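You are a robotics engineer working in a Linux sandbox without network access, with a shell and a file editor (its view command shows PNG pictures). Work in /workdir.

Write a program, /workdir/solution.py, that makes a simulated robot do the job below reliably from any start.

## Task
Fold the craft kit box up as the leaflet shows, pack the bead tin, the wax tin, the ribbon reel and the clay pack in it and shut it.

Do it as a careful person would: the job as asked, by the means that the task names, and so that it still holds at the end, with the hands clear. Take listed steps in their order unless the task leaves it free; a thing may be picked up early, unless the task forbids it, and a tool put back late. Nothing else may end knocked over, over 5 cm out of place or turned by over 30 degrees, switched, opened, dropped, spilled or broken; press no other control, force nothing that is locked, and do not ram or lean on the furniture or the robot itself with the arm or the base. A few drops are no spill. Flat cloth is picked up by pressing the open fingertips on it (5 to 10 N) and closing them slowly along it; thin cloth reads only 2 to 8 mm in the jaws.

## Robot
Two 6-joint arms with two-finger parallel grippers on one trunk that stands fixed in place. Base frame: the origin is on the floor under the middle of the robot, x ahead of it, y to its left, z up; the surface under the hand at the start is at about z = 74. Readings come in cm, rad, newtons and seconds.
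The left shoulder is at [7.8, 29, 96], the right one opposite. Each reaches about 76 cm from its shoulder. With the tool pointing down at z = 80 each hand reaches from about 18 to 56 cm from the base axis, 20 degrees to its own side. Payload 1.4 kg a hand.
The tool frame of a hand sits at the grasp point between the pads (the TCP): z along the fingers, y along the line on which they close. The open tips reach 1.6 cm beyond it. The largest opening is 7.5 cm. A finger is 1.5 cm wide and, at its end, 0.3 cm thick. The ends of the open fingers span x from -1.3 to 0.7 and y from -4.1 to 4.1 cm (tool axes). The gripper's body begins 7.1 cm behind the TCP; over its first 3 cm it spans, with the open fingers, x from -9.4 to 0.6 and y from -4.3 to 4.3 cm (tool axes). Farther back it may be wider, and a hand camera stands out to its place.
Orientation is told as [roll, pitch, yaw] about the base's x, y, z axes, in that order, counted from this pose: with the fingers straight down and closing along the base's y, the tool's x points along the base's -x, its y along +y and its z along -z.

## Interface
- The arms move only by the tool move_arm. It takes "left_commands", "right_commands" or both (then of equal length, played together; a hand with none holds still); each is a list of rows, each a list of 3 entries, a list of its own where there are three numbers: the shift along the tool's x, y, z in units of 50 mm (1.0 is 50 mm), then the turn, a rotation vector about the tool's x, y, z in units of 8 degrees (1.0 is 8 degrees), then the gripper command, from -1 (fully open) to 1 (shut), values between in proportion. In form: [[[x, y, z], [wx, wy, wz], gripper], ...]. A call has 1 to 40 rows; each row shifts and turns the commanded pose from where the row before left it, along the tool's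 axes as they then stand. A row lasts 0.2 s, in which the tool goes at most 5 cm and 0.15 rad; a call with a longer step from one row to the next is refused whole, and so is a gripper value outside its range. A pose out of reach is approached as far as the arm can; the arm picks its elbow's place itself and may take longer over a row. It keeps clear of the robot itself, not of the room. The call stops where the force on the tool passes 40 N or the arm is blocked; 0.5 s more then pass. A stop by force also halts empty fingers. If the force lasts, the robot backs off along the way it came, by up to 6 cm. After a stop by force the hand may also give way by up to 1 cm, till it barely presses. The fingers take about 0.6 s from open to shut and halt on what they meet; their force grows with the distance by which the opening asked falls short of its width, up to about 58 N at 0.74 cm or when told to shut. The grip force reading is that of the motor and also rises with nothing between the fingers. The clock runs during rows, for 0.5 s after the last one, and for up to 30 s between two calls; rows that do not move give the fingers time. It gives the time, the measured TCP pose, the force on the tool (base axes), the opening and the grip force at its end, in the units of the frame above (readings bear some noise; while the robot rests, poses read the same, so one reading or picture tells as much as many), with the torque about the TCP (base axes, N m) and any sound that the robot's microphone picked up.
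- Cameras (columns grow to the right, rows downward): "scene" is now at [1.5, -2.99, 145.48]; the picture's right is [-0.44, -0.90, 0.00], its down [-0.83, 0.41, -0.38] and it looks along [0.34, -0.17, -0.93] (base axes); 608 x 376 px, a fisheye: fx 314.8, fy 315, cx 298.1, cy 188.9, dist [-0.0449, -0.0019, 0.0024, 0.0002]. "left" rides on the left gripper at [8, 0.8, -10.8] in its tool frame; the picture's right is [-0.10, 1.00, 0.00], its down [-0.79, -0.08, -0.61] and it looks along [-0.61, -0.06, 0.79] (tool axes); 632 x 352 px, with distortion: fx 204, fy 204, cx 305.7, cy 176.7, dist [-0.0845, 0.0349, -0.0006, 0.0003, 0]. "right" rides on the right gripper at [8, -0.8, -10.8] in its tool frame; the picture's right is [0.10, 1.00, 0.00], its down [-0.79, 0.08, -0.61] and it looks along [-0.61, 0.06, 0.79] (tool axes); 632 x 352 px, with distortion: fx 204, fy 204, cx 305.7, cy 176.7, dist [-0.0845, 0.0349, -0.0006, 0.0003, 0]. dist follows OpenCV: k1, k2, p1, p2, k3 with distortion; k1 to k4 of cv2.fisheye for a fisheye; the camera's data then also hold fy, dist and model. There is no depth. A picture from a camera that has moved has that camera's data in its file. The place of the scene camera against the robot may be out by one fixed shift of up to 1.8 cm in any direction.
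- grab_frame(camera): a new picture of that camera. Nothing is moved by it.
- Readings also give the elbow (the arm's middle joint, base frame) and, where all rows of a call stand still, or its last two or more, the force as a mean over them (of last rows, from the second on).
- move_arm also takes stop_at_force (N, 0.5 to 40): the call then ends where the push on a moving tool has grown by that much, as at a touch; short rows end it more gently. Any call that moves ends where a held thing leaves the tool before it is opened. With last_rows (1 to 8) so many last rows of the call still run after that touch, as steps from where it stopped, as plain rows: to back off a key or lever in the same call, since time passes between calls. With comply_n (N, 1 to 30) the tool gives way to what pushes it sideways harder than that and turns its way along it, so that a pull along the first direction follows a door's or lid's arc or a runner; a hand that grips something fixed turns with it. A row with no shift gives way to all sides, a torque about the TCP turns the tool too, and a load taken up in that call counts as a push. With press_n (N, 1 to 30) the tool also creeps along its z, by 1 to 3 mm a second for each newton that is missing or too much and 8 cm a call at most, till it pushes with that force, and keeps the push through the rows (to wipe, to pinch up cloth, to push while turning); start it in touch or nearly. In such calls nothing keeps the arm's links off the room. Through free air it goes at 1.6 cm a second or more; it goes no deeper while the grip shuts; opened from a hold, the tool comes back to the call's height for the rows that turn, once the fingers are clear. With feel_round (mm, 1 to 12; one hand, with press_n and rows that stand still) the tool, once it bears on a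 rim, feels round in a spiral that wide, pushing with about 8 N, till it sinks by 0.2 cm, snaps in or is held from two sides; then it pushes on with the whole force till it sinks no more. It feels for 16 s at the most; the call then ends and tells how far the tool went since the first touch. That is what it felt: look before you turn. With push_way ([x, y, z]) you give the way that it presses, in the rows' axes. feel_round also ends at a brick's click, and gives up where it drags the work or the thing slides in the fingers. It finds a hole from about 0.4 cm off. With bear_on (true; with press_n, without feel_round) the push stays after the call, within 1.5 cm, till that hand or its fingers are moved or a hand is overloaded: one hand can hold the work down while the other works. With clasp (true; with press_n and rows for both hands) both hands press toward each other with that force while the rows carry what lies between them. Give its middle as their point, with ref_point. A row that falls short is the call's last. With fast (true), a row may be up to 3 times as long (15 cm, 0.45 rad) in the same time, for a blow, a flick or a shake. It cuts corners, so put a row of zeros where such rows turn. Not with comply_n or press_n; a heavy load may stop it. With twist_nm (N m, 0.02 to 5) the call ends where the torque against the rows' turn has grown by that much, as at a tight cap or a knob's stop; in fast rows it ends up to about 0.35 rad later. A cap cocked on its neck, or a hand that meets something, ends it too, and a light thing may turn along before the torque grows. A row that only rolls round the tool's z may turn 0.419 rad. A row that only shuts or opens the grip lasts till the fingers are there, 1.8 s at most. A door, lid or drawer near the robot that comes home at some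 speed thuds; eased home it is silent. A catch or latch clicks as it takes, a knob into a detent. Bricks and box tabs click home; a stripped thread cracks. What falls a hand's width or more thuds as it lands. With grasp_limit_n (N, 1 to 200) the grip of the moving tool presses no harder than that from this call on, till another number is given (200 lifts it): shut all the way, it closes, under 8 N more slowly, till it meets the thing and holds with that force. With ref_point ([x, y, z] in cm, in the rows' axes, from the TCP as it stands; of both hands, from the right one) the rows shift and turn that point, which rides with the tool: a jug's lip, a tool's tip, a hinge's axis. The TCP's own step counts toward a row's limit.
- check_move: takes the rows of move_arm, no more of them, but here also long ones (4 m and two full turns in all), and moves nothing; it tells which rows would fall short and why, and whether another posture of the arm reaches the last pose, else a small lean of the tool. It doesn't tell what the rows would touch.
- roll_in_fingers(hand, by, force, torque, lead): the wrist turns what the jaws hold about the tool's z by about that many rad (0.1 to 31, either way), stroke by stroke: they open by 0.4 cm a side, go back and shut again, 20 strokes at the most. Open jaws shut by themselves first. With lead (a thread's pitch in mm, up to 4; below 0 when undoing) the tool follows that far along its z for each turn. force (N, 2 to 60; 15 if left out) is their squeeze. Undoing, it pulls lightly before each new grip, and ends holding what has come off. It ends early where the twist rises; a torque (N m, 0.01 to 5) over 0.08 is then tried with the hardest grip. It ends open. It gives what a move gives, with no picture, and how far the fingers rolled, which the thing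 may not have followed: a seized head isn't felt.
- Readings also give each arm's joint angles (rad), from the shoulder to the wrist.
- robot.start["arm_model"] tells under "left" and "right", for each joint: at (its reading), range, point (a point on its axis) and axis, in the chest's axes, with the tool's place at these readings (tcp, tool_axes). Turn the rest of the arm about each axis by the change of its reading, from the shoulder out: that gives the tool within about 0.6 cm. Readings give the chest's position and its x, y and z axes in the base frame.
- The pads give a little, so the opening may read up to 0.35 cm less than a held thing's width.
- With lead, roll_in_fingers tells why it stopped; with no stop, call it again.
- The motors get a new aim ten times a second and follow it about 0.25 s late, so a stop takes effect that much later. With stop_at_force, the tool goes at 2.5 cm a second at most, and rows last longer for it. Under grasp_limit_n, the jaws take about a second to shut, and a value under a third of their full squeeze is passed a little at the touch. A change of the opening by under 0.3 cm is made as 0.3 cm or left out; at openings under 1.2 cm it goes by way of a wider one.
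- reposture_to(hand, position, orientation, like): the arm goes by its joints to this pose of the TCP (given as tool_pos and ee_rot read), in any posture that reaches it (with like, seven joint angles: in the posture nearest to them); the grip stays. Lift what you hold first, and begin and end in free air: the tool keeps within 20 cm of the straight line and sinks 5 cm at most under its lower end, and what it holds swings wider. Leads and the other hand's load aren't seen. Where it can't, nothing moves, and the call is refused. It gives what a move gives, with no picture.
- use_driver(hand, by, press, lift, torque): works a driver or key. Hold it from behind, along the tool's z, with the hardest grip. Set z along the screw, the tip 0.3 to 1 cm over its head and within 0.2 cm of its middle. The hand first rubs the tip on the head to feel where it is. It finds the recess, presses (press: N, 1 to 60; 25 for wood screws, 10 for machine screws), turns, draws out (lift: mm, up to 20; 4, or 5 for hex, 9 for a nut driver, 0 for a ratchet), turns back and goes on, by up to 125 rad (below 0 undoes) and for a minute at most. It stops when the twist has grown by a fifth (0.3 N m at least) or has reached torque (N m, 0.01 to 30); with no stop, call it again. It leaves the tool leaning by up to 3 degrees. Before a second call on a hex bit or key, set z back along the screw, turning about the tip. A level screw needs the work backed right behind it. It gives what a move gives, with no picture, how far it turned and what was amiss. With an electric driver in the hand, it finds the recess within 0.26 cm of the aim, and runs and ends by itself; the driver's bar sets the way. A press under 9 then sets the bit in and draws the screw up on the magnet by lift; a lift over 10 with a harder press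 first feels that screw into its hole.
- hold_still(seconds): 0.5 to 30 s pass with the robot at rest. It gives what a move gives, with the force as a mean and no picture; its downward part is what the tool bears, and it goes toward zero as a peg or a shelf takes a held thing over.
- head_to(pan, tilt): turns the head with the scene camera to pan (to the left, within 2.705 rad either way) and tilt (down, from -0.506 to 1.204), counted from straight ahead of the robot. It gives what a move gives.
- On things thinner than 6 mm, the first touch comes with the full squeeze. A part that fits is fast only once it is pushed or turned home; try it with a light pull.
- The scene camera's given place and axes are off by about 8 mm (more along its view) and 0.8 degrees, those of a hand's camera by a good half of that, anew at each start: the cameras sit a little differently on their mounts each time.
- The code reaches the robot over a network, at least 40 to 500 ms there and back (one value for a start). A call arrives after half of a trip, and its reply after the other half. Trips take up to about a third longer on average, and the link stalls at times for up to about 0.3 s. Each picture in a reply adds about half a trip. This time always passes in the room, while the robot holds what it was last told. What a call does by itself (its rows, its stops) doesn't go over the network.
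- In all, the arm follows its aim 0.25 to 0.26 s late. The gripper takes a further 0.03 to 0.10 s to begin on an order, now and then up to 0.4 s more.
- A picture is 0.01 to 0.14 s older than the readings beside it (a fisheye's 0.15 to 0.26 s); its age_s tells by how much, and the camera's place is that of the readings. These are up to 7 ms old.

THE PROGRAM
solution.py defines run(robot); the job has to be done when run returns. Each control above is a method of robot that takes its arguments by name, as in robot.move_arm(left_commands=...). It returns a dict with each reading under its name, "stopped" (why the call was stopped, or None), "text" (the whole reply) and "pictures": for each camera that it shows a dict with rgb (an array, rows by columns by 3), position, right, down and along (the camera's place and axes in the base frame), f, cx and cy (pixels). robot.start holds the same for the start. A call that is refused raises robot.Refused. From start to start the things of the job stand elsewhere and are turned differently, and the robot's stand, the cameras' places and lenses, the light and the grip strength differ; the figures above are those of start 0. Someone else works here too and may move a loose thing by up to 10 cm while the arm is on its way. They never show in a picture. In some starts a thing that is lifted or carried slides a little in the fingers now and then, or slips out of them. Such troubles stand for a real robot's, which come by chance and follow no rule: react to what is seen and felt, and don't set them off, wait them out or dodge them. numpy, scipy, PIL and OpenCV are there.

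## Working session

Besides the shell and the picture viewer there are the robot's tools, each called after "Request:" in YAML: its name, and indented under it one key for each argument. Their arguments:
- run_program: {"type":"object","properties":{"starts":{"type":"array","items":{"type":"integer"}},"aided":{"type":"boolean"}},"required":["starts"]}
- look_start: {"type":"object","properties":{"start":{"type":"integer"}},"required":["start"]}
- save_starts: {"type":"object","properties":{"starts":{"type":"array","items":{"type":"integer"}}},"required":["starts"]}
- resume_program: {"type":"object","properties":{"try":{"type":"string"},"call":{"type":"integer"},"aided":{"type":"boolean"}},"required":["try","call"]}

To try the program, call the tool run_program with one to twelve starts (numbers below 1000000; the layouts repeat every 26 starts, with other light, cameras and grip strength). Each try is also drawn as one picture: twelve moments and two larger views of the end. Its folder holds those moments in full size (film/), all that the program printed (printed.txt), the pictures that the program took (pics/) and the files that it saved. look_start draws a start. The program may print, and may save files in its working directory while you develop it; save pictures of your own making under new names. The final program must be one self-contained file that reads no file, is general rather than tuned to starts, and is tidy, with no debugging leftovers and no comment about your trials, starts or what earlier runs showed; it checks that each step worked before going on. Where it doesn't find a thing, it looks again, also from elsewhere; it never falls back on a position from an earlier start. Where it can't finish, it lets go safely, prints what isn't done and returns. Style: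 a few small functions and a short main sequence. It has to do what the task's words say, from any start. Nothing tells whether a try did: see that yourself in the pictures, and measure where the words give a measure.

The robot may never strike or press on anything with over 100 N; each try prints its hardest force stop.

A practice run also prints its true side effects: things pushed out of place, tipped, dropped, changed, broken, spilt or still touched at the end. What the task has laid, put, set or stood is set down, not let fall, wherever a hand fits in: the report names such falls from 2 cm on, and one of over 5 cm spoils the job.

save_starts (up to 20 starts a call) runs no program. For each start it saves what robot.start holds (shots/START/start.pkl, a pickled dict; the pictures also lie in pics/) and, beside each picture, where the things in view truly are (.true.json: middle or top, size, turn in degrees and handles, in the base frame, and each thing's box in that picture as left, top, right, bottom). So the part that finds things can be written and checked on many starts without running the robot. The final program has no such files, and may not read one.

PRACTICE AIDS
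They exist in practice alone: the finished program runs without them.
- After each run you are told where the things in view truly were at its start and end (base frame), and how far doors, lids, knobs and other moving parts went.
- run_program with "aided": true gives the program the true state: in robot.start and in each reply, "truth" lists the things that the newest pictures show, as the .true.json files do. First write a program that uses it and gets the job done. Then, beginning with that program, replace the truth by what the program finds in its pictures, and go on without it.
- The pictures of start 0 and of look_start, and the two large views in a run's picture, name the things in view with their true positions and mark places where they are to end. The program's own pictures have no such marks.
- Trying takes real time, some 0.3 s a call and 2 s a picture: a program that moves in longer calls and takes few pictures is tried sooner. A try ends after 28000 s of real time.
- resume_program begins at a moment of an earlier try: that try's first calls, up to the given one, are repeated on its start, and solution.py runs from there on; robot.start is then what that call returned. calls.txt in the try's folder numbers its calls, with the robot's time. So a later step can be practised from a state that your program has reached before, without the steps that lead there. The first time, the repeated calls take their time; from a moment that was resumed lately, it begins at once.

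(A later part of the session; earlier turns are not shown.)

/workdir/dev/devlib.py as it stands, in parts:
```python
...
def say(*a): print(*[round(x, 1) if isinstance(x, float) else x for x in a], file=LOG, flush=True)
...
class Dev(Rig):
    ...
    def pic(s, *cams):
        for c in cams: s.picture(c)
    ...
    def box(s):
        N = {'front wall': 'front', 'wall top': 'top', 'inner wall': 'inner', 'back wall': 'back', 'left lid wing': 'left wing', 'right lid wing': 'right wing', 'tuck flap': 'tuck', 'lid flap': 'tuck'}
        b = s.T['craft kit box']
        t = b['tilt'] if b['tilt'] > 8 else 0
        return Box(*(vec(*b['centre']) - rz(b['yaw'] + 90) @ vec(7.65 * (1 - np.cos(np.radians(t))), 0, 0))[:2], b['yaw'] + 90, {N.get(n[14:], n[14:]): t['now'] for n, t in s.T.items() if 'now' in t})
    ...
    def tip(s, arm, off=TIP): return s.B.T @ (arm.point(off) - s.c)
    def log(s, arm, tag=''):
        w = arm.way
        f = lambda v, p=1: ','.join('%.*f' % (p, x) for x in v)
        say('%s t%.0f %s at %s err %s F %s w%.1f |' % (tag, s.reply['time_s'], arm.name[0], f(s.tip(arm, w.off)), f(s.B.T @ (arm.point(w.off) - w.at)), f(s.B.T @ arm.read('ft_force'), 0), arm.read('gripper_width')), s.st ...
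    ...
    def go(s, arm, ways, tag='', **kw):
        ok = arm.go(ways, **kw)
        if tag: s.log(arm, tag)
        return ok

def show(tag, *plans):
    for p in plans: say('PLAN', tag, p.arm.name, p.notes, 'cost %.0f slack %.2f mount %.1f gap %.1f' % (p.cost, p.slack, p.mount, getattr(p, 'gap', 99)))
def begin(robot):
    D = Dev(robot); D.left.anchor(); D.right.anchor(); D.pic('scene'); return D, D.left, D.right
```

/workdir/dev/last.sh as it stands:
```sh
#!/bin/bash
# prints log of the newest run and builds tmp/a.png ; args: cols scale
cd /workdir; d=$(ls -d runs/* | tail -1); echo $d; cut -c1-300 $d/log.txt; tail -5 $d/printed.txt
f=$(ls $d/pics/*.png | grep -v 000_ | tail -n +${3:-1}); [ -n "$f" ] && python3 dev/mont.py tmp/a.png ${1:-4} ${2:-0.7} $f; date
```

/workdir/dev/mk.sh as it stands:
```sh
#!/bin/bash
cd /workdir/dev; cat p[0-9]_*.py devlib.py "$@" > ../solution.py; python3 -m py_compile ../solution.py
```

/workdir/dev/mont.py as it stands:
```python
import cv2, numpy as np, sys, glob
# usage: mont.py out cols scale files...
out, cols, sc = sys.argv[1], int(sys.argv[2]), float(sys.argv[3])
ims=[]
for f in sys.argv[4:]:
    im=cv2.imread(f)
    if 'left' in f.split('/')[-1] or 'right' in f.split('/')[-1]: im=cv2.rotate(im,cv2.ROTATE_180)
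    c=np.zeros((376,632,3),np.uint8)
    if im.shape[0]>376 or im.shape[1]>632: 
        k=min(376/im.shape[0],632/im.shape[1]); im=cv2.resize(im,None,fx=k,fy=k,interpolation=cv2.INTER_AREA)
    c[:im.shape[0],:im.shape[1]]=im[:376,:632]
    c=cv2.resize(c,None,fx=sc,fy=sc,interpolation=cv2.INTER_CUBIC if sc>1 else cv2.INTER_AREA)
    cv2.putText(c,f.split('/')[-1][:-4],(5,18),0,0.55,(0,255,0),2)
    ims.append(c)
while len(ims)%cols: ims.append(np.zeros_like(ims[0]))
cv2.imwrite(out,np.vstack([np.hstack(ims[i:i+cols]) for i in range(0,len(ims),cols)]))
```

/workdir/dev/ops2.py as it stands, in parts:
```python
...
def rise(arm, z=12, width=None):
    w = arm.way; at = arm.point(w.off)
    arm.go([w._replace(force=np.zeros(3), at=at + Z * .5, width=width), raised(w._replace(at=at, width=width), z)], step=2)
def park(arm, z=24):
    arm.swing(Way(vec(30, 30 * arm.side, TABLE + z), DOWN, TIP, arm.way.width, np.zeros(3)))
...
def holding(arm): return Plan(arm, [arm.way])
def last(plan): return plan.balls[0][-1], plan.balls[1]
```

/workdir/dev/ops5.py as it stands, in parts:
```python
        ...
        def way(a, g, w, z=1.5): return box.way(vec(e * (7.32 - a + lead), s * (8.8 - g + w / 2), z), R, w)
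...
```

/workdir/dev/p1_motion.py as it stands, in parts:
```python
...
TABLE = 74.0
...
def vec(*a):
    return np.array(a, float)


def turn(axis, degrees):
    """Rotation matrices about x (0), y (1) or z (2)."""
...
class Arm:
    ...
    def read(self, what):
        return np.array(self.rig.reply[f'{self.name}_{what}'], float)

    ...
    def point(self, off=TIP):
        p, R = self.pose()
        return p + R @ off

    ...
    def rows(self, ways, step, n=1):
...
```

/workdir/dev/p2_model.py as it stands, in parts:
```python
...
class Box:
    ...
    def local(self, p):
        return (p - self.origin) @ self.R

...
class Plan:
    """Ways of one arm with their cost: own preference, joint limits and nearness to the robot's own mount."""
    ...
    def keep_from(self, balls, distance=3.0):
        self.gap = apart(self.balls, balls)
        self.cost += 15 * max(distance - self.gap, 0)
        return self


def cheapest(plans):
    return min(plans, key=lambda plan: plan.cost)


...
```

Request:
resume_program:
  try: "runs/033_start0"
  call: 439
  aided: true

```text
start 0: the program ran to its end; ended at 1099 s after 60 calls; force stops 0; side effects: none; picture: runs/037_start0/film.png
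truly, at the start (base frame, cm): craft kit box middle [37.7, 16.8, 74.1], turned -98.0 degrees; bead tin middle [58.1, -12.1, 75.3], turned 171.0 degrees; craft kit box inside top [37.9, 16.8, 74.3], turned -98.0 degrees; wax tin middle [48.6, -10.6, 75.3], turned 171.0 degrees; ribbon reel middle [56.5, -21.6, 75.3], turned 171.0 degrees; clay pack middle [47.0, -20.1, 75.3], turned 171.0 degrees; craft kit box front wall middle [27.7, 18.3, 74.1], turned to -0.0 degrees (shut 90.0, open 0.0); craft kit box wall top middle [25.0, 18.6, 74.1], turned to -0.0 degrees (shut 90.0, open 0.0); craft kit box right front ear middle [26.0, 7.3, 74.1], turned to -0.0 degrees (shut 90.0, open 0.0); craft kit box inner wall middle [22.3, 19.0, 74.1], turned to -0.0 degrees (shut 90.0, open 0.0); craft kit box right side middle [36.2, 5.9, 74.1], turned to 0.0 degrees (shut 90.0, open 0.0); supplies tray middle [52.6, -16.1, 74.5], turned 171.0 degrees; craft kit box left front ear middle [29.1, 29.2, 74.1], turned to -0.0 degrees (shut 90.0, open 0.0); craft kit box left side middle [39.3, 27.8, 74.1], turned to 0.0 degrees (shut 90.0, open 0.0); craft kit box back wall middle [47.7, 15.4, 74.1], turned to -0.0 degrees (shut 90.0, open 0.0); craft kit box right back ear middle [46.1, 4.5, 74.1], turned to 0.0 degrees (shut 90.0, open 0.0)
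truly, at the end (base frame, cm): craft kit box middle [33.5, 19.5, 74.1], turned -54.0 degrees; bead tin middle [58.1, -12.1, 75.3], turned 171.0 degrees; craft kit box inside top [33.6, 19.6, 74.3], turned -54.0 degrees; wax tin middle [48.6, -10.6, 75.3], turned 171.0 degrees; ribbon reel middle [56.5, -21.6, 75.3], turned 171.0 degrees; clay pack middle [47.0, -20.1, 75.3], turned 171.0 degrees; craft kit box lid flap middle [40.9, 24.9, 92.0], turned to 91.5 degrees (shut 90.0, open 0.0); craft kit box left lid wing middle [36.2, 31.5, 85.2], turned to 94.0 degrees (shut 90.0, open 0.0); craft kit box lid middle [42.4, 26.0, 84.8], turned to 41.8 degrees (shut 90.0, open 0.0); craft kit box left side middle [28.5, 26.5, 76.6], turned to 91.6 degrees (shut 90.0, open 0.0); craft kit box left back ear middle [36.0, 28.6, 76.5], turned to 89.5 degrees (shut 90.0, open 0.0); craft kit box right lid wing middle [45.8, 18.3, 85.2], turned to 90.3 degrees (shut 90.0, open 0.0); craft kit box wall top middle [27.5, 15.2, 78.9], turned to 90.9 degrees (shut 90.0, open 0.0); craft kit box back wall middle [41.1, 25.0, 75.9], turned to 47.3 degrees (shut 90.0, open 0.0); craft kit box inner wall middle [27.9, 15.5, 76.6], turned to 88.2 degrees (shut 90.0, open 0.0); craft kit box front wall middle [27.3, 15.0, 76.6], turned to 89.4 degrees (shut 90.0, open 0.0)
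truly, parts that move: craft kit box front wall turns from 90 (shut) to 0 (open) degrees: -0 at the start, -0 to 89.5 on the way, 89.4 at the end; craft kit box wall top turns from 90 (shut) to 0 (open) degrees: -0 at the start, -0 to 90.9 on the way, 90.9 at the end; craft kit box right front ear turns from 90 (shut) to 0 (open) degrees: -0 at the start, -0 to 89.6 on the way, 89.6 at the end; craft kit box inner wall turns from 90 (shut) to 0 (open) degrees: -0 at the start, -0 to 98.4 on the way, 88.2 at the end; craft kit box right side turns from 90 (shut) to 0 (open) degrees: 0 at the start, 0 to 89.2 on the way, 89.2 at the end; craft kit box left front ear turns from 90 (shut) to 0 (open) degrees: -0 at the start, -0 to -0 on the way, -0 at the end; craft kit box left side turns from 90 (shut) to 0 (open) degrees: 0 at the start, 0 to 91.6 on the way, 91.6 at the end; craft kit box back wall turns from 90 (shut) to 0 (open) degrees: -0 at the start, -0 to 90.5 on the way, 47.3 at the end
```

```bash
cd /workdir; dev/last.sh 3 1 3; tail -1 $(ls -d runs/* | tail -1)/calls.txt
```

```text
runs/037_start0
right wing t985 l at 20.1,-4.1,7.9 err 0.3,-0.4,-0.1 F 0,1,0 w7.5 | box 23.9 18.1 78.2 y10 t32 LS90 T81 I98 F90 lbe88 rfe90 lw86 B32 RS89 rbe86 rw90 tk69
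left wing t1002 l at 19.7,3.6,7.9 err -0.2,0.3,-0.1 F -0,-0,-0 w7.5 | box 23.9 18.1 78.2 y10 t32 lw94
tuck t1022 l at 21.3,-0.4,8.1 err 0.7,-0.4,0.1 F -1,0,-1 w7.5 | box 24.0 18.1 78.2 y10 t32 tk96
PLAN down left {'u': 2, 'slant': 20} cost 1 slack 0.50 mount 2.7 gap 99.0
held t1031 l at 2.5,8.6,4.4 err -0.2,-0.0,-0.2 F 0,0,2 w0.2 | box 24.6 18.1 78.2 y14 t32 LS91
free t1041 l at -3.8,12.7,23.8 err 0.3,-0.1,-0.2 F -1,-1,-1 w4.0 | box 35.9 17.9 74.1 y8 t0 LS92 tk95
PLAN close left {'v': 3, 'pitch': 20, 'yaw': 90, 'roll': -15} cost 8 slack 0.29 mount 8.3 gap 4.6
PLAN close right {'v': -3, 'flip': 1, 'slant': 40, 'lean': 20} cost 25 slack 0.90 mount 1.1 gap 99.0
hold t1050 r at -8.4,-2.8,1.9 err 0.1,0.0,0.1 F -1,0,0 w0.0 | box 36.0 17.9 74.1 y9 t0 
(31.6, 0, 0) t1058 l at 26.7,2.4,8.1 err 0.7,0.1,0.2 F 4,0,-0 w0.0 | box 35.8 17.7 74.1 y10 t0 L-1 tk96
(45, 0, 0.5) t1060 l at 23.6,2.4,11.3 err 0.2,0.3,-0.1 F 2,0,1 w0.0 | box 35.7 17.5 74.1 y11 t0 L0
(60, 0, 0.7) t1062 l at 19.1,2.2,14.1 err -0.3,0.2,-0.4 F 2,0,-1 w0.0 | box 35.7 17.5 74.2 y12 t0 L2
(75, 0, 1) t1064 l at 14.3,2.0,16.0 err -0.5,0.2,-0.4 F 2,-1,0 w0.0 | box 35.5 17.5 74.3 y14 t1 L4
(89, 0, 1) t1066 l at 9.5,2.0,16.7 err -0.6,0.2,-0.3 F 2,0,-0 w0.0 | box 35.4 17.7 74.5 y16 t2 L6
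(90, 15, 1.5) t1067 l at 5.9,2.1,16.0 err -0.9,0.4,-0.4 F 2,0,1 w0.0 | box 35.2 17.9 74.4 y18 t2 B90 L7
(90, 30, 1.5) t1069 l at 4.1,2.1,15.0 err -0.2,0.2,-0.2 F 3,0,1 w0.0 | box 35.0 18.0 75.0 y20 t6 L13
(90, 45, 1.5) t1070 l at 2.2,1.8,13.3 err -0.0,-0.0,-0.1 F 2,1,2 w0.0 | box 34.6 18.4 75.1 y23 t7 L29
(90, 58, 1.5) t1072 l at 0.6,1.8,11.2 err -0.1,0.1,-0.1 F 3,0,0 w0.0 | box 34.1 18.8 74.9 y28 t6 L49
(90, 66, 1.5) t1074 l at 0.2,1.8,9.9 err 0.3,-0.0,0.1 F 2,0,1 w0.0 | box 33.9 19.0 74.7 y31 t4 L58
(90, 72, 2) t1075 l at -0.2,1.7,8.8 err 0.2,0.1,0.1 F 1,0,1 w0.0 | box 33.5 19.3 74.1 y34 t0 L64
(90, 78, 2) t1076 l at -0.8,1.7,7.5 err 0.1,0.1,-0.0 F 1,2,8 w0.0 | box 33.4 19.5 74.1 y35 t0 L73
(90, 84, 3) t1077 l at -0.7,1.8,7.4 err 0.4,-0.0,1.0 F 3,9,21 w0.0 | box 33.4 19.4 74.1 y35 t0 
(90, 90, 4) t1079 l at -0.8,1.9,7.0 err 0.3,0.0,1.9 F 3,12,30 w0.0 | box 33.4 19.4 74.1 y35 t0 T86 I93 F89 lbe90 L74
(90, 90, 12) t1080 l at -0.9,2.1,6.7 err 0.2,0.2,1.6 F 3,14,36 w0.0 | box 33.4 19.4 74.1 y35 t0 T91 I89 B88 L77 tk92
back t1082 l at -0.4,1.7,7.4 err 0.7,-0.1,1.0 F 1,4,9 w0.0 | box 33.4 19.4 74.1 y35 t0 I88 lbe89 B86 L79 tk90
back t1083 l at -0.5,1.7,8.6 err -0.1,0.2,-0.1 F 0,0,-0 w0.0 | box 33.4 19.4 74.1 y35 t0 B89 L69 tk92
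off t1085 l at -0.2,1.7,18.2 err 0.2,-0.0,0.2 F 1,1,0 w0.0 | box 33.4 19.4 74.1 y36 t0 L42
end t1099 l at 3.3,10.7,23.9 err -0.1,0.1,-0.1 F -1,0,0 w0.0 | box 33.5 19.5 74.1 y36 t0 lbe90 B47 rbe87
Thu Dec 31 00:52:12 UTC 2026
499 1099.2 s grab_frame
```

View /workdir/runs/037_start0/film.png

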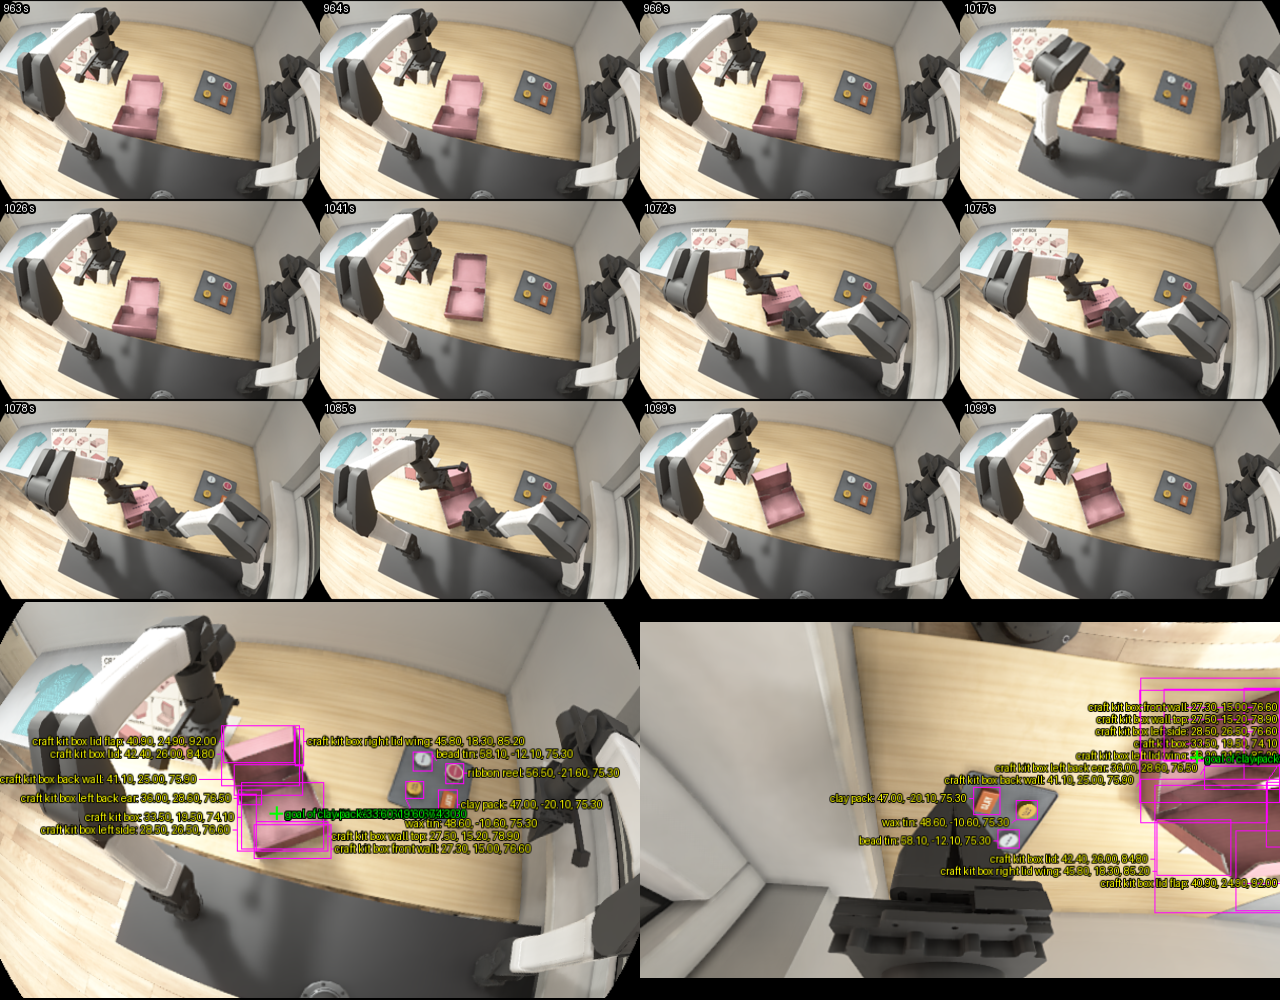

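```bash
cd /workdir; tail -26 runs/037*/calls.txt | tr '\n' ';'; cat > dev/e31.py <<'E'
def run(robot):
    D, L, R = begin(robot); box = D.box; L.way = L.way._replace(width=0); R.way = R.way._replace(width=0)
    say(D.tip(L), D.tip(R)); D.pic('right')
    D.go(L, [L.way._replace(force=-5 * Z)], 'press')
    v = box.local(L.point())[1] - 2
    def pushes():
        for flip in (1, -1):
            for lean in (25, 35, 45):
                for slant in range(-40, 41, 10):
                    Rb = turn(1, -lean) @ turn(0, slant) @ turn(2, 90 * flip)
                    yield Plan(R, [box.way(vec(u, v, 5.9), Rb, 0) for u in (-10, -7.9, -7.4, -7, -6.6, -6.2)], abs(slant) * .1, flip=flip, slant=slant, lean=lean).keep_from(last(holding(L)), 1.5)
    p = cheapest(pushes()); show('tuck', p)
    R.go([R.way._replace(at=R.way.at + box.R @ vec(-2, 0, 1))])
    for k, w in enumerate(p.ways): D.go(R, [w], 'k%d' % k)
    D.pic('right')
    w = L.way
    for z in (6.5, 5.7, 5.1):
        D.go(L, [w._replace(at=vec(*w.at[:2], TABLE + z), force=-4 * Z)], 'z%.1f' % z)
        if z == 6.5: D.go(R, p.ways[:1], 'away')
    D.go(L, [L.way._replace(force=-15 * Z)], 'home'); D.pic('right')
    for z in (5.2, 5.8, 6.8, 8): D.go(L, [w._replace(at=vec(*w.at[:2], TABLE + z), force=0 * Z)], 'z%.1f' % z)
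    rise(L, 18); rise(R, 18); D.pic('right'); park(L); park(R); D.pic('scene'); D.log(L, 'end')
E
dev/mk.sh ops2.py ops3.py ops4.py ops5.py e31.py
```

```text
474 1061.8 s move_arm;475 1063.8 s move_arm;476 1065.8 s move_arm;477 1067.4 s move_arm;478 1069.0 s move_arm;479 1070.5 s move_arm;480 1071.9 s move_arm;481 1072.2 s grab_frame;482 1073.5 s move_arm;483 1074.7 s move_arm;484 1074.9 s grab_frame;485 1076.2 s move_arm;486 1077.4 s move_arm;487 1077.7 s grab_frame;488 1079.0 s move_arm;489 1080.2 s move_arm;490 1081.5 s move_arm;491 1083.0 s move_arm;492 1084.9 s move_arm;493 1085.2 s grab_frame;494 1088.1 s move_arm;495 1088.4 s grab_frame;496 1088.8 s grab_frame;497 1093.3 s move_arm;498 1098.9 s move_arm;499 1099.2 s grab_frame;
```

Request:
resume_program:
  try: "runs/037_start0"
  call: 485
  aided: true

```text
start 0: the program ran to its end; ended at 1116 s after 29 calls; force stops 0; side effects: none; picture: runs/038_start0/film.png
truly, at the start (base frame, cm): craft kit box middle [37.7, 16.8, 74.1], turned -98.0 degrees; bead tin middle [58.1, -12.1, 75.3], turned 171.0 degrees; craft kit box inside top [37.9, 16.8, 74.3], turned -98.0 degrees; wax tin middle [48.6, -10.6, 75.3], turned 171.0 degrees; ribbon reel middle [56.5, -21.6, 75.3], turned 171.0 degrees; clay pack middle [47.0, -20.1, 75.3], turned 171.0 degrees; craft kit box front wall middle [27.7, 18.3, 74.1], turned to -0.0 degrees (shut 90.0, open 0.0); craft kit box wall top middle [25.0, 18.6, 74.1], turned to -0.0 degrees (shut 90.0, open 0.0); craft kit box right front ear middle [26.0, 7.3, 74.1], turned to -0.0 degrees (shut 90.0, open 0.0); craft kit box inner wall middle [22.3, 19.0, 74.1], turned to -0.0 degrees (shut 90.0, open 0.0); craft kit box right side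 middle [36.2, 5.9, 74.1], turned to 0.0 degrees (shut 90.0, open 0.0); supplies tray middle [52.6, -16.1, 74.5], turned 171.0 degrees; craft kit box left front ear middle [29.1, 29.2, 74.1], turned to -0.0 degrees (shut 90.0, open 0.0); craft kit box left side middle [39.3, 27.8, 74.1], turned to 0.0 degrees (shut 90.0, open 0.0); craft kit box back wall middle [47.7, 15.4, 74.1], turned to -0.0 degrees (shut 90.0, open 0.0); craft kit box right back ear middle [46.1, 4.5, 74.1], turned to 0.0 degrees (shut 90.0, open 0.0)
truly, at the end (base frame, cm): craft kit box middle [35.0, 21.0, 74.1], turned -51.0 degrees; bead tin middle [58.1, -12.1, 75.3], turned 171.0 degrees; craft kit box inside top [35.1, 21.1, 74.3], turned -51.0 degrees; wax tin middle [48.6, -10.6, 75.3], turned 171.0 degrees; ribbon reel middle [56.5, -21.6, 75.3], turned 171.0 degrees; clay pack middle [47.0, -20.1, 75.3], turned 171.0 degrees; craft kit box lid flap middle [41.7, 26.5, 92.0], turned to 89.3 degrees (shut 90.0, open 0.0); craft kit box left lid wing middle [36.8, 32.9, 85.1], turned to 93.9 degrees (shut 90.0, open 0.0); craft kit box lid middle [43.3, 27.8, 84.8], turned to 44.0 degrees (shut 90.0, open 0.0); craft kit box left side middle [29.5, 27.6, 76.6], turned to 91.6 degrees (shut 90.0, open 0.0); craft kit box left back ear middle [37.0, 30.2, 76.5], turned to 89.4 degrees (shut 90.0, open 0.0); craft kit box right lid wing middle [47.1, 20.3, 85.1], turned to 90.1 degrees (shut 90.0, open 0.0); craft kit box wall top middle [29.3, 16.3, 79.0], turned to 89.8 degrees (shut 90.0, open 0.0); craft kit box inner wall middle [29.6, 16.6, 76.6], turned to 89.3 degrees (shut 90.0, open 0.0); craft kit box front wall middle [29.0, 16.1, 76.6], turned to 89.4 degrees (shut 90.0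, open 0.0); craft kit box back wall middle [42.2, 26.9, 75.9], turned to 47.1 degrees (shut 90.0, open 0.0)
truly, parts that move: craft kit box front wall turns from 90 (shut) to 0 (open) degrees: -0 at the start, -0 to 89.5 on the way, 89.4 at the end; craft kit box wall top turns from 90 (shut) to 0 (open) degrees: -0 at the start, -0 to 89.8 on the way, 89.8 at the end; craft kit box right front ear turns from 90 (shut) to 0 (open) degrees: -0 at the start, -0 to 89.6 on the way, 89.6 at the end; craft kit box inner wall turns from 90 (shut) to 0 (open) degrees: -0 at the start, -0 to 98.4 on the way, 89.3 at the end; craft kit box right side turns from 90 (shut) to 0 (open) degrees: 0 at the start, 0 to 89.1 on the way, 89.1 at the end; craft kit box left front ear turns from 90 (shut) to 0 (open) degrees: -0 at the start, -0 to -0 on the way, -0 at the end; craft kit box left side turns from 90 (shut) to 0 (open) degrees: 0 at the start, 0 to 91.6 on the way, 91.6 at the end; craft kit box back wall turns from 90 (shut) to 0 (open) degrees: -0 at the start, -0 to 90.5 on the way, 47.1 at the end
```

```bash
cd /workdir; dev/last.sh 3 1 1; tail -1 $(ls -d runs/* | tail -1)/calls.txt
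```

```text
runs/038_start0
[-0.6  1.8  7.6] [-7.9 -1.4  1.6]
press t1080 l at -0.6,1.9,7.5 err 0.1,0.1,-0.0 F 1,-0,5 w0.0 | box 33.4 19.4 74.1 y35 t0 L73 rfe90 F90 I98 T81 tk96 lw94 LS92 B90 RS89 lbe90
PLAN tuck right {'flip': -1, 'slant': 40, 'lean': 35} cost 6 slack 0.22 mount 2.4 gap 5.2
k0 t1087 r at -9.7,-0.7,4.5 err 0.3,-0.6,-1.4 F -1,-0,0 w0.0 | box 33.4 19.4 74.1 y35 t0 tk95 rw90
k1 t1088 r at -9.6,-0.6,4.6 err -1.7,-0.5,-1.3 F 0,-0,1 w0.0 | box 33.4 19.4 74.1 y35 t0 
k2 t1089 r at -9.7,-0.5,4.4 err -2.3,-0.5,-1.5 F -1,-0,0 w0.0 | box 33.4 19.4 74.1 y35 t0 
k3 t1090 r at -9.5,-0.3,4.6 err -2.5,-0.2,-1.3 F -0,-1,1 w0.0 | box 33.4 19.4 74.1 y35 t0 
k4 t1090 r at -9.2,-0.1,4.8 err -2.6,-0.0,-1.1 F -2,-0,0 w0.0 | box 33.4 19.4 74.1 y35 t0 
k5 t1092 r at -8.9,0.3,4.9 err -2.7,0.3,-1.0 F -1,-1,1 w0.0 | box 33.4 19.4 74.1 y35 t0 L74
z6.5 t1093 l at -0.6,1.9,7.3 err 0.1,0.1,0.8 F 1,6,19 w0.0 | box 33.4 19.4 74.1 y35 t0 
away t1094 r at -8.9,0.3,4.9 err 1.1,0.4,-1.0 F -2,-1,0 w0.0 | box 33.4 19.4 74.1 y35 t0 
z5.7 t1095 l at -0.3,1.8,7.2 err 0.4,-0.1,1.5 F 1,7,23 w0.0 | box 33.4 19.3 74.1 y35 t0 L78 F89 I97 T82 tk89 B86
z5.1 t1096 l at -0.4,1.9,7.0 err 0.2,-0.4,1.9 F 2,10,27 w0.0 | box 33.6 19.0 74.1 y34 t0 I96 T83 lbe89
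home t1097 l at -0.7,2.2,6.7 err -0.0,-0.2,1.6 F 1,9,36 w0.0 | box 33.6 18.9 74.1 y34 t0 L79 I92 T88
z5.2 t1099 l at -0.3,1.8,7.2 err 0.3,-0.5,2.0 F 2,8,21 w0.0 | box 33.6 18.9 74.1 y34 t0 I89 T90
z5.8 t1100 l at -0.2,1.8,7.3 err 0.4,-0.5,1.5 F 0,3,10 w0.0 | box 33.6 18.9 74.1 y34 t0 
z6.8 t1101 l at -0.2,1.8,7.5 err 0.4,-0.5,0.7 F 0,0,0 w0.0 | box 33.6 18.9 74.1 y34 t0 
z8.0 t1102 l at -0.4,2.3,8.1 err 0.1,-0.0,0.1 F 1,1,-1 w0.0 | box 33.5 18.9 74.1 y34 t0 L78
end t1115 l at 1.7,10.3,23.8 err -0.1,0.1,-0.2 F -1,1,-1 w0.0 | box 35.0 21.0 74.1 y39 t0 L44 B47
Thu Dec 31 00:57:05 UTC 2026
514 1115.2 s grab_frame
```

View /workdir/tmp/a.png

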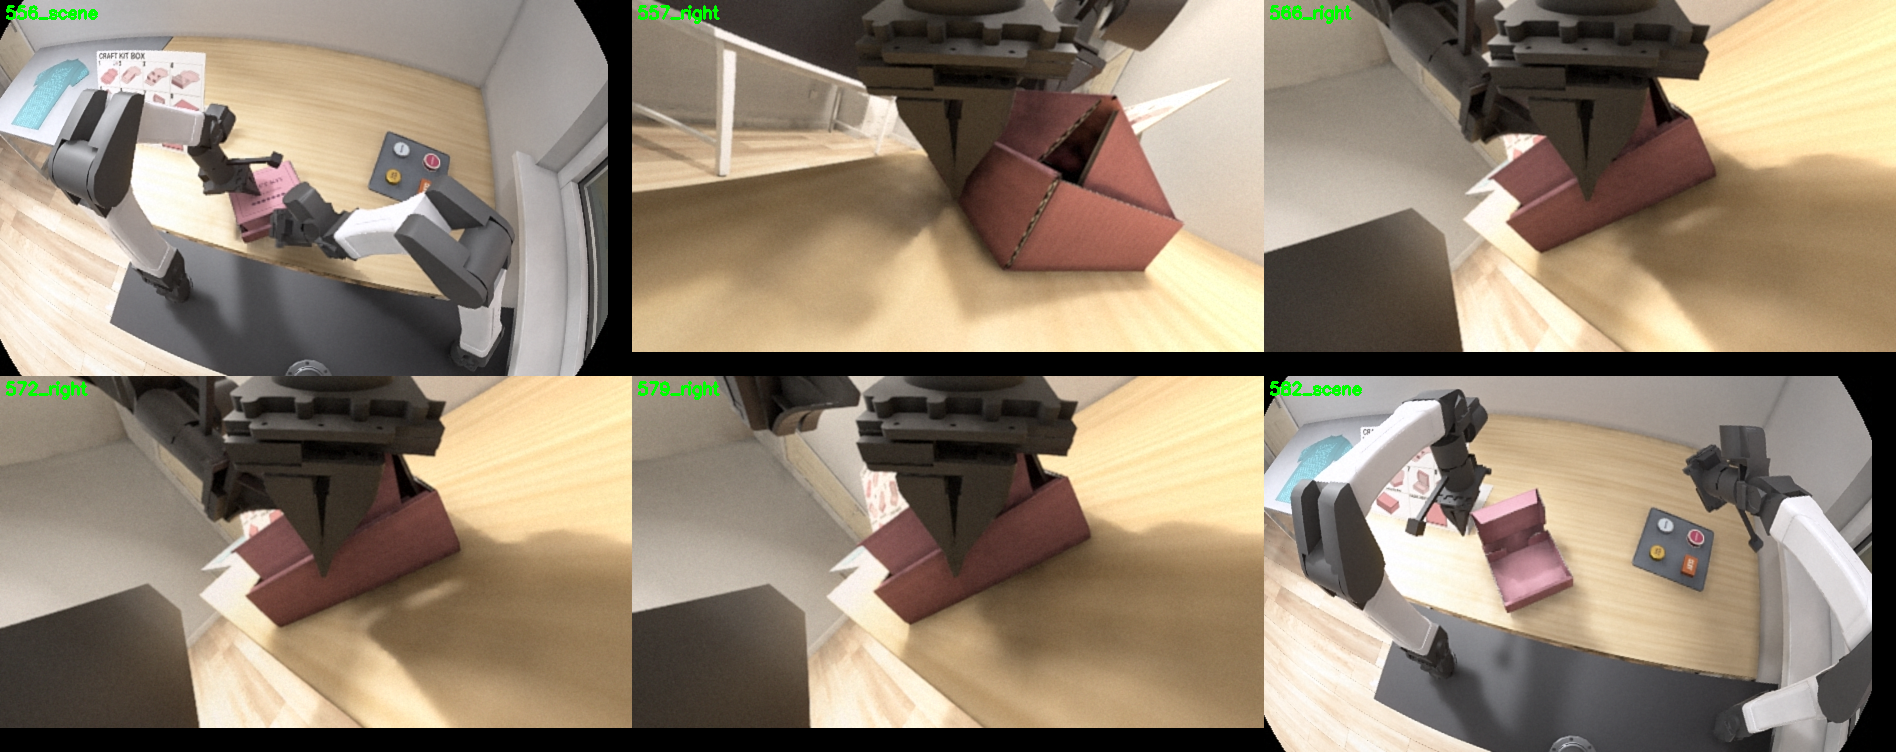

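```bash
cd /workdir; python3 - <<'E'
s=open('dev/e31.py').read()
s=s.replace("    R.go([R.way._replace(at=R.way.at + box.R @ vec(-2, 0, 1))])\n","""    R.go([R.way._replace(at=R.way.at + box.R @ vec(-2, 0, 1))])
    keep = dict(R.__dict__); r = robot.check_move(right_commands=R.rows(p.ways, 4.5)); say({k: v for k, v in r.items() if k not in ('truth',)}); R.__dict__.update(keep)
    p = cheapest(q for q in pushes() if q.notes['flip'] == 1); show('tuck', p)
    keep = dict(R.__dict__); r = robot.check_move(right_commands=R.rows(p.ways, 4.5)); say(r['text']); R.__dict__.update(keep)
""")
open('dev/e31.py','w').write(s)
E
dev/mk.sh ops2.py ops3.py ops4.py ops5.py e31.py
```

```text
(no output)
```

Request:
resume_program:
  try: "runs/037_start0"
  call: 485
  aided: true

```text
start 0: the program ran to its end; ended at 1116 s after 31 calls; force stops 0; side effects: none; picture: runs/039_start0/film.png
truly, at the start (base frame, cm): craft kit box middle [37.7, 16.8, 74.1], turned -98.0 degrees; bead tin middle [58.1, -12.1, 75.3], turned 171.0 degrees; craft kit box inside top [37.9, 16.8, 74.3], turned -98.0 degrees; wax tin middle [48.6, -10.6, 75.3], turned 171.0 degrees; ribbon reel middle [56.5, -21.6, 75.3], turned 171.0 degrees; clay pack middle [47.0, -20.1, 75.3], turned 171.0 degrees; craft kit box front wall middle [27.7, 18.3, 74.1], turned to -0.0 degrees (shut 90.0, open 0.0); craft kit box wall top middle [25.0, 18.6, 74.1], turned to -0.0 degrees (shut 90.0, open 0.0); craft kit box right front ear middle [26.0, 7.3, 74.1], turned to -0.0 degrees (shut 90.0, open 0.0); craft kit box inner wall middle [22.3, 19.0, 74.1], turned to -0.0 degrees (shut 90.0, open 0.0); craft kit box right side middle [36.2, 5.9, 74.1], turned to 0.0 degrees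 (shut 90.0, open 0.0); supplies tray middle [52.6, -16.1, 74.5], turned 171.0 degrees; craft kit box left front ear middle [29.1, 29.2, 74.1], turned to -0.0 degrees (shut 90.0, open 0.0); craft kit box left side middle [39.3, 27.8, 74.1], turned to 0.0 degrees (shut 90.0, open 0.0); craft kit box back wall middle [47.7, 15.4, 74.1], turned to -0.0 degrees (shut 90.0, open 0.0); craft kit box right back ear middle [46.1, 4.5, 74.1], turned to 0.0 degrees (shut 90.0, open 0.0)
truly, at the end (base frame, cm): craft kit box middle [31.9, 17.6, 74.1], turned -52.0 degrees; bead tin middle [58.1, -12.1, 75.3], turned 171.0 degrees; craft kit box inside top [32.1, 17.7, 74.3], turned -52.0 degrees; wax tin middle [48.6, -10.6, 75.3], turned 171.0 degrees; ribbon reel middle [56.5, -21.6, 75.3], turned 171.0 degrees; clay pack middle [47.0, -20.1, 75.3], turned 171.0 degrees; craft kit box lid flap middle [37.9, 22.2, 91.9], turned to 89.3 degrees (shut 90.0, open 0.0); craft kit box left lid wing middle [33.6, 29.1, 85.1], turned to 93.9 degrees (shut 90.0, open 0.0); craft kit box lid middle [40.0, 23.8, 84.9], turned to 45.6 degrees (shut 90.0, open 0.0); craft kit box left back ear middle [34.1, 26.7, 76.5], turned to 89.4 degrees (shut 90.0, open 0.0); craft kit box left side middle [26.7, 24.4, 76.6], turned to 91.6 degrees (shut 90.0, open 0.0); craft kit box right lid wing middle [43.5, 16.2, 85.1], turned to 90.2 degrees (shut 90.0, open 0.0); craft kit box back wall middle [39.2, 23.2, 76.0], turned to 49.4 degrees (shut 90.0, open 0.0); craft kit box wall top middle [26.1, 13.1, 78.9], turned to 90.8 degrees (shut 90.0, open 0.0); craft kit box right back ear middle [41.5, 17.4, 76.6], turned to 87.4 degrees (shut 90.0, open 0.0); craft kit box front wall middle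 [25.8, 12.9, 76.6], turned to 89.4 degrees (shut 90.0, open 0.0)
truly, parts that move: craft kit box front wall turns from 90 (shut) to 0 (open) degrees: -0 at the start, -0 to 89.5 on the way, 89.4 at the end; craft kit box wall top turns from 90 (shut) to 0 (open) degrees: -0 at the start, -0 to 90.8 on the way, 90.8 at the end; craft kit box right front ear turns from 90 (shut) to 0 (open) degrees: -0 at the start, -0 to 89.6 on the way, 89.6 at the end; craft kit box inner wall turns from 90 (shut) to 0 (open) degrees: -0 at the start, -0 to 98.3 on the way, 90.3 at the end; craft kit box right side turns from 90 (shut) to 0 (open) degrees: 0 at the start, 0 to 89.2 on the way, 89.2 at the end; craft kit box left front ear turns from 90 (shut) to 0 (open) degrees: -0 at the start, -0 to -0 on the way, -0 at the end; craft kit box left side turns from 90 (shut) to 0 (open) degrees: 0 at the start, 0 to 91.6 on the way, 91.6 at the end; craft kit box back wall turns from 90 (shut) to 0 (open) degrees: -0 at the start, -0 to 90.5 on the way, 49.4 at the end
```

```bash
cd /workdir; dev/last.sh 3 1 1 >/dev/null; cut -c1-1200 $(ls -d runs/* | tail -1)/log.txt
```

```text
[-0.6  1.8  7.6] [-7.9 -1.4  1.6]
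press t1080 l at -0.6,1.9,7.5 err 0.1,0.1,-0.0 F 0,0,3 w0.0 | box 33.4 19.4 74.1 y35 t0 L73 F90 T81 tk96 lw94 B90 RS89 lbe90 rw90
PLAN tuck right {'flip': -1, 'slant': 40, 'lean': 35} cost 6 slack 0.22 mount 2.4 gap 5.2
{'stopped': None, 'text': "right hand would fall short: row 14, 15, 16, 17, 18, 19, 20, 21, 22, 23, 24, 25, 26, 27, 28, 29, 30 (row 14: the arm would meet the robot's body; short by 0.1 cm and 0.087 rad; another posture of the arm reaches the last pose)", 'right hand would fall short': "row 14, 15, 16, 17, 18, 19, 20, 21, 22, 23, 24, 25, 26, 27, 28, 29, 30 (row 14: the arm would meet the robot's body; short by 0.1 cm and 0.087 rad; another posture of the arm reaches the last pose)", 'pictures': {}}
PLAN tuck right {'flip': 1, 'slant': 40, 'lean': 25} cost 36 slack 0.89 mount 0.4 gap 3.8
every row is in reach
k0 t1084 r at -9.8,-0.2,5.9 err 0.2,-0.1,-0.0 F 0,0,-1 w0.0 | box 33.4 19.4 74.1 y35 t0 
k1 t1086 r at -8.1,-0.2,5.8 err -0.2,-0.1,-0.1 F -2,-1,-0 w0.0 | box 33.4 19.4 74.1 y35 t0 tk95
k2 t1087 r at -8.1,-0.1,5.6 err -0.7,-0.1,-0.3 F -2,-0,1 w0.0 | box 33.4 19.4 74.1 y35 t0 
k3 t1088 r at -8.1,-0.1,5.4 err -1.1,0.0,-0.5 F -2,-1,2 w0.0 | box 33.4 19.4 74.1 y35 t0 
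k4 t1089 r at -8.1,-0.0,5.2 err -1.5,0.0,-0.7 F -3,-1,1 w0.0 | box 33.4 19.4 74.1 y35 t0 
k5 t1090 r at -8.0,-0.0,5.1 err -1.8,0.1,-0.8 F -4,-1,1 w0.0 | box 33.4 19.4 74.1 y35 t0 
z6.5 t1091 l at -0.7,1.8,7.3 err 0.1,0.0,0.8 F 2,6,18 w0.0 | box 33.4 19.5 74.1 y35 t0 I98 rfe90 LS92
away t1093 r at -10.6,-0.1,5.5 err -0.6,-0.1,-0.4 F 1,0,0 w0.0 | box 33.4 19.4 74.1 y35 t0 L74
z5.7 t1094 l at -0.3,1.9,7.2 err 0.4,0.0,1.5 F 2,9,26 w0.0 | box 33.4 19.4 74.1 y35 t0 L78 F89 T82 tk89 B86
z5.1 t1095 l at -0.4,1.9,6.9 err 0.3,0.1,1.8 F 1,10,29 w0.0 | box 33.4 19.4 74.1 y35 t0 L79 T84 I96
home t1096 l at -0.7,2.1,6.7 err 0.0,0.3,1.6 F 2,10,37 w0.0 | box 33.4 19.4 74.1 y35 t0 T89 I90
z5.2 t1098 l at -0.2,1.8,7.2 err 0.3,-0.8,2.0 F 1,7,20 w0.0 | box 33.7 18.7 74.1 y35 t0 T91 lbe89
z5.8 t1099 l at -0.2,1.8,7.3 err 0.4,-0.8,1.5 F 2,3,9 w0.0 | box 33.7 18.7 74.1 y35 t0 
z6.8 t1100 l at -0.2,1.9,7.5 err 0.3,-0.7,0.7 F -1,-1,1 w0.0 | box 33.7 18.7 74.1 y35 t0 
z8.0 t1101 l at 0.0,1.9,8.4 err 0.4,-0.3,0.4 F 1,0,-0 w0.0 | box 33.4 18.9 74.1 y35 t0 L72
end t1116 l at 6.1,11.1,23.9 err -0.0,0.1,-0.1 F -2,-0,-1 w0.0 | box 31.9 17.6 74.1 y38 t0 L46 B49 rbe87
```

```bash
cd /workdir; cat > dev/e31.py <<'E'
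def run(robot):
    D, L, R = begin(robot); box = D.box; L.way = L.way._replace(width=0); R.way = R.way._replace(width=0)
    D.go(L, [L.way._replace(force=-5 * Z)], 'press')
    v = box.local(L.point())[1] - 2
    Rb = turn(1, -25) @ turn(0, 40) @ turn(2, 90)
    R.go([R.way._replace(at=R.way.at + box.R @ vec(-2, 0, 1))])
    D.go(R, [box.way(vec(-10, v, 6.8), Rb, 0)], 'k')
    for u, F in ((-7.6, 0), (-7.4, 3), (-7.2, 5), (-7, 7), (-6.7, 9)):
        D.go(R, [box.way(vec(u, v, 6.8), Rb, 0, (F, 0, 0))], 'u%.1f' % u)
        if D.box.angles['lid'] > 76: break
    D.pic('right')
    w = L.way
    for z in (6.5, 5.7, 5.1):
        D.go(L, [w._replace(at=vec(*w.at[:2], TABLE + z), force=-4 * Z)], 'z%.1f' % z)
        if z == 6.5: D.go(R, [box.way(vec(-10, v, 6.8), Rb, 0)], 'away')
    D.go(L, [L.way._replace(force=-15 * Z)], 'home'); D.pic('right')
    for z in (5.2, 5.8, 6.8, 8): D.go(L, [w._replace(at=vec(*w.at[:2], TABLE + z), force=0 * Z)], 'z%.1f' % z)
    rise(L, 18); rise(R, 18); D.pic('right'); park(L); park(R); D.pic('scene'); D.log(L, 'end')
E
dev/mk.sh ops2.py ops3.py ops4.py ops5.py e31.py
```

```text
(no output)
```

Request:
resume_program:
  try: "runs/037_start0"
  call: 485
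  aided: true

```text
start 0: the program ran to its end; ended at 1115 s after 28 calls; force stops 0; side effects: none; picture: runs/040_start0/film.png
truly, at the start (base frame, cm): craft kit box middle [37.7, 16.8, 74.1], turned -98.0 degrees; bead tin middle [58.1, -12.1, 75.3], turned 171.0 degrees; craft kit box inside top [37.9, 16.8, 74.3], turned -98.0 degrees; wax tin middle [48.6, -10.6, 75.3], turned 171.0 degrees; ribbon reel middle [56.5, -21.6, 75.3], turned 171.0 degrees; clay pack middle [47.0, -20.1, 75.3], turned 171.0 degrees; craft kit box front wall middle [27.7, 18.3, 74.1], turned to -0.0 degrees (shut 90.0, open 0.0); craft kit box wall top middle [25.0, 18.6, 74.1], turned to -0.0 degrees (shut 90.0, open 0.0); craft kit box right front ear middle [26.0, 7.3, 74.1], turned to -0.0 degrees (shut 90.0, open 0.0); craft kit box inner wall middle [22.3, 19.0, 74.1], turned to -0.0 degrees (shut 90.0, open 0.0); craft kit box right side middle [36.2, 5.9, 74.1], turned to 0.0 degrees (shut 90.0, open 0.0); supplies tray middle [52.6, -16.1, 74.5], turned 171.0 degrees; craft kit box left front ear middle [29.1, 29.2, 74.1], turned to -0.0 degrees (shut 90.0, open 0.0); craft kit box left side middle [39.3, 27.8, 74.1], turned to 0.0 degrees (shut 90.0, open 0.0); craft kit box back wall middle [47.7, 15.4, 74.1], turned to -0.0 degrees (shut 90.0, open 0.0); craft kit box right back ear middle [46.1, 4.5, 74.1], turned to 0.0 degrees (shut 90.0, open 0.0)
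truly, at the end (base frame, cm): craft kit box middle [33.9, 20.7, 74.1], turned -35.0 degrees; bead tin middle [58.1, -12.1, 75.3], turned 171.0 degrees; craft kit box inside top [34.0, 20.8, 74.3], turned -35.0 degrees; wax tin middle [48.6, -10.6, 75.3], turned 171.0 degrees; ribbon reel middle [56.5, -21.6, 75.3], turned 171.0 degrees; clay pack middle [47.0, -20.1, 75.3], turned 171.0 degrees; craft kit box lid flap middle [36.8, 24.8, 91.0], turned to 95.4 degrees (shut 90.0, open 0.0); craft kit box left lid wing middle [31.3, 31.0, 84.6], turned to 94.1 degrees (shut 90.0, open 0.0); craft kit box lid middle [38.9, 27.9, 84.8], turned to 54.6 degrees (shut 90.0, open 0.0); craft kit box right lid wing middle [44.6, 21.7, 84.6], turned to 90.3 degrees (shut 90.0, open 0.0); craft kit box left back ear middle [33.3, 30.1, 76.5], turned to 89.5 degrees (shut 90.0, open 0.0); craft kit box left side middle [26.9, 25.6, 76.6], turned to 91.6 degrees (shut 90.0, open 0.0); craft kit box back wall middle [39.2, 28.2, 76.0], turned to 50.8 degrees (shut 90.0, open 0.0); craft kit box wall top middle [29.7, 14.7, 79.0], turned to 80.8 degrees (shut 90.0, open 0.0); craft kit box right back ear middle [43.0, 23.4, 76.6], turned to 87.5 degrees (shut 90.0, open 0.0); craft kit box front wall middle [29.5, 14.4, 76.6], turned to 89.5 degrees (shut 90.0, open 0.0)
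truly, parts that move: craft kit box front wall turns from 90 (shut) to 0 (open) degrees: -0 at the start, -0 to 89.5 on the way, 89.5 at the end; craft kit box wall top turns from 90 (shut) to 0 (open) degrees: -0 at the start, -0 to 80.8 on the way, 80.8 at the end; craft kit box right front ear turns from 90 (shut) to 0 (open) degrees: -0 at the start, -0 to 89.6 on the way, 89.6 at the end; craft kit box inner wall turns from 90 (shut) to 0 (open) degrees: -0 at the start, -0 to 98.3 on the way, 98.3 at the end; craft kit box right side turns from 90 (shut) to 0 (open) degrees: 0 at the start, 0 to 89.5 on the way, 89.5 at the end; craft kit box left front ear turns from 90 (shut) to 0 (open) degrees: -0 at the start, -0 to -0 on the way, -0 at the end; craft kit box left side turns from 90 (shut) to 0 (open) degrees: 0 at the start, 0 to 91.6 on the way, 91.6 at the end; craft kit box back wall turns from 90 (shut) to 0 (open) degrees: -0 at the start, -0 to 90.5 on the way, 50.8 at the end
```

```bash
cd /workdir; dev/last.sh 3 1 1
```

```text
runs/040_start0
press t1080 l at -0.6,1.9,7.5 err 0.1,0.1,-0.0 F -0,-0,3 w0.0 | box 33.4 19.4 74.1 y35 t0 L73 F90 T81 tk96 lw94 B90 RS89 lbe90 rw90
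k t1083 r at -9.8,-0.2,6.8 err 0.2,-0.1,0.0 F 0,0,-1 w0.0 | box 33.4 19.4 74.1 y35 t0 
u-7.6 t1085 r at -7.5,-0.2,6.8 err 0.1,-0.1,0.0 F -2,-1,-0 w0.0 | box 33.4 19.4 74.1 y35 t0 tk95
u-7.4 t1086 r at -7.0,-0.3,7.3 err 0.5,-0.1,0.5 F -3,0,1 w0.0 | box 33.4 19.5 74.1 y35 t0 L74 tk96
u-7.2 t1087 r at -6.3,-0.3,7.9 err 1.4,-0.5,1.1 F -2,1,-0 w0.0 | box 33.7 19.9 74.1 y39 t0 L75 tk110
u-7.0 t1088 r at -6.1,-0.3,8.2 err 2.0,-1.3,1.4 F -4,0,-1 w0.0 | box 34.1 20.3 74.1 y45 t0 tk114
u-6.7 t1089 r at -5.9,-0.3,8.2 err 2.4,-2.1,1.4 F -5,1,-1 w0.0 | box 34.7 20.6 74.1 y49 t0 L76 tk116
z6.5 t1090 l at -1.5,2.0,5.6 err 0.4,0.6,-0.9 F 0,-0,2 w0.0 | box 34.0 21.2 74.1 y54 t0 L88 tk97 I98 rfe90 LS92
away t1092 r at -11.0,2.3,6.9 err 0.3,-0.3,0.1 F 2,0,-1 w0.0 | box 34.0 21.2 74.1 y54 t0 tk95
z5.7 t1093 l at -1.5,2.0,5.0 err 0.3,0.6,-0.7 F 1,-1,2 w0.0 | box 34.0 21.2 74.1 y54 t0 L92
z5.1 t1094 l at -1.5,2.0,4.8 err 0.3,0.6,-0.3 F 3,3,9 w0.0 | box 34.0 21.2 74.1 y54 t0 
home t1095 l at -1.5,2.2,4.6 err 0.4,0.8,-0.5 F 1,2,21 w0.0 | box 34.0 21.2 74.1 y54 t0 tk96 RS90
z5.2 t1097 l at -1.7,1.9,4.9 err 0.2,0.5,-0.3 F 0,1,0 w0.0 | box 34.0 21.2 74.1 y54 t0 
z5.8 t1098 l at -1.7,1.8,5.6 err 0.2,0.4,-0.2 F 0,0,-0 w0.0 | box 34.0 21.2 74.1 y54 t0 L88 tk95
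z6.8 t1099 l at -1.2,1.5,6.9 err 0.5,-0.1,0.1 F 0,-1,-0 w0.0 | box 34.0 21.0 74.1 y55 t0 L83 B86
z8.0 t1100 l at -1.2,1.5,8.1 err 0.5,-0.1,0.1 F 1,0,-0 w0.0 | box 34.0 21.0 74.1 y55 t0 L77
end t1115 l at 5.4,8.6,23.9 err 0.0,0.1,-0.1 F -1,1,-1 w0.0 | box 33.9 20.7 74.1 y55 t0 L55 B51 rbe88
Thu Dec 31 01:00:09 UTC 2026
```

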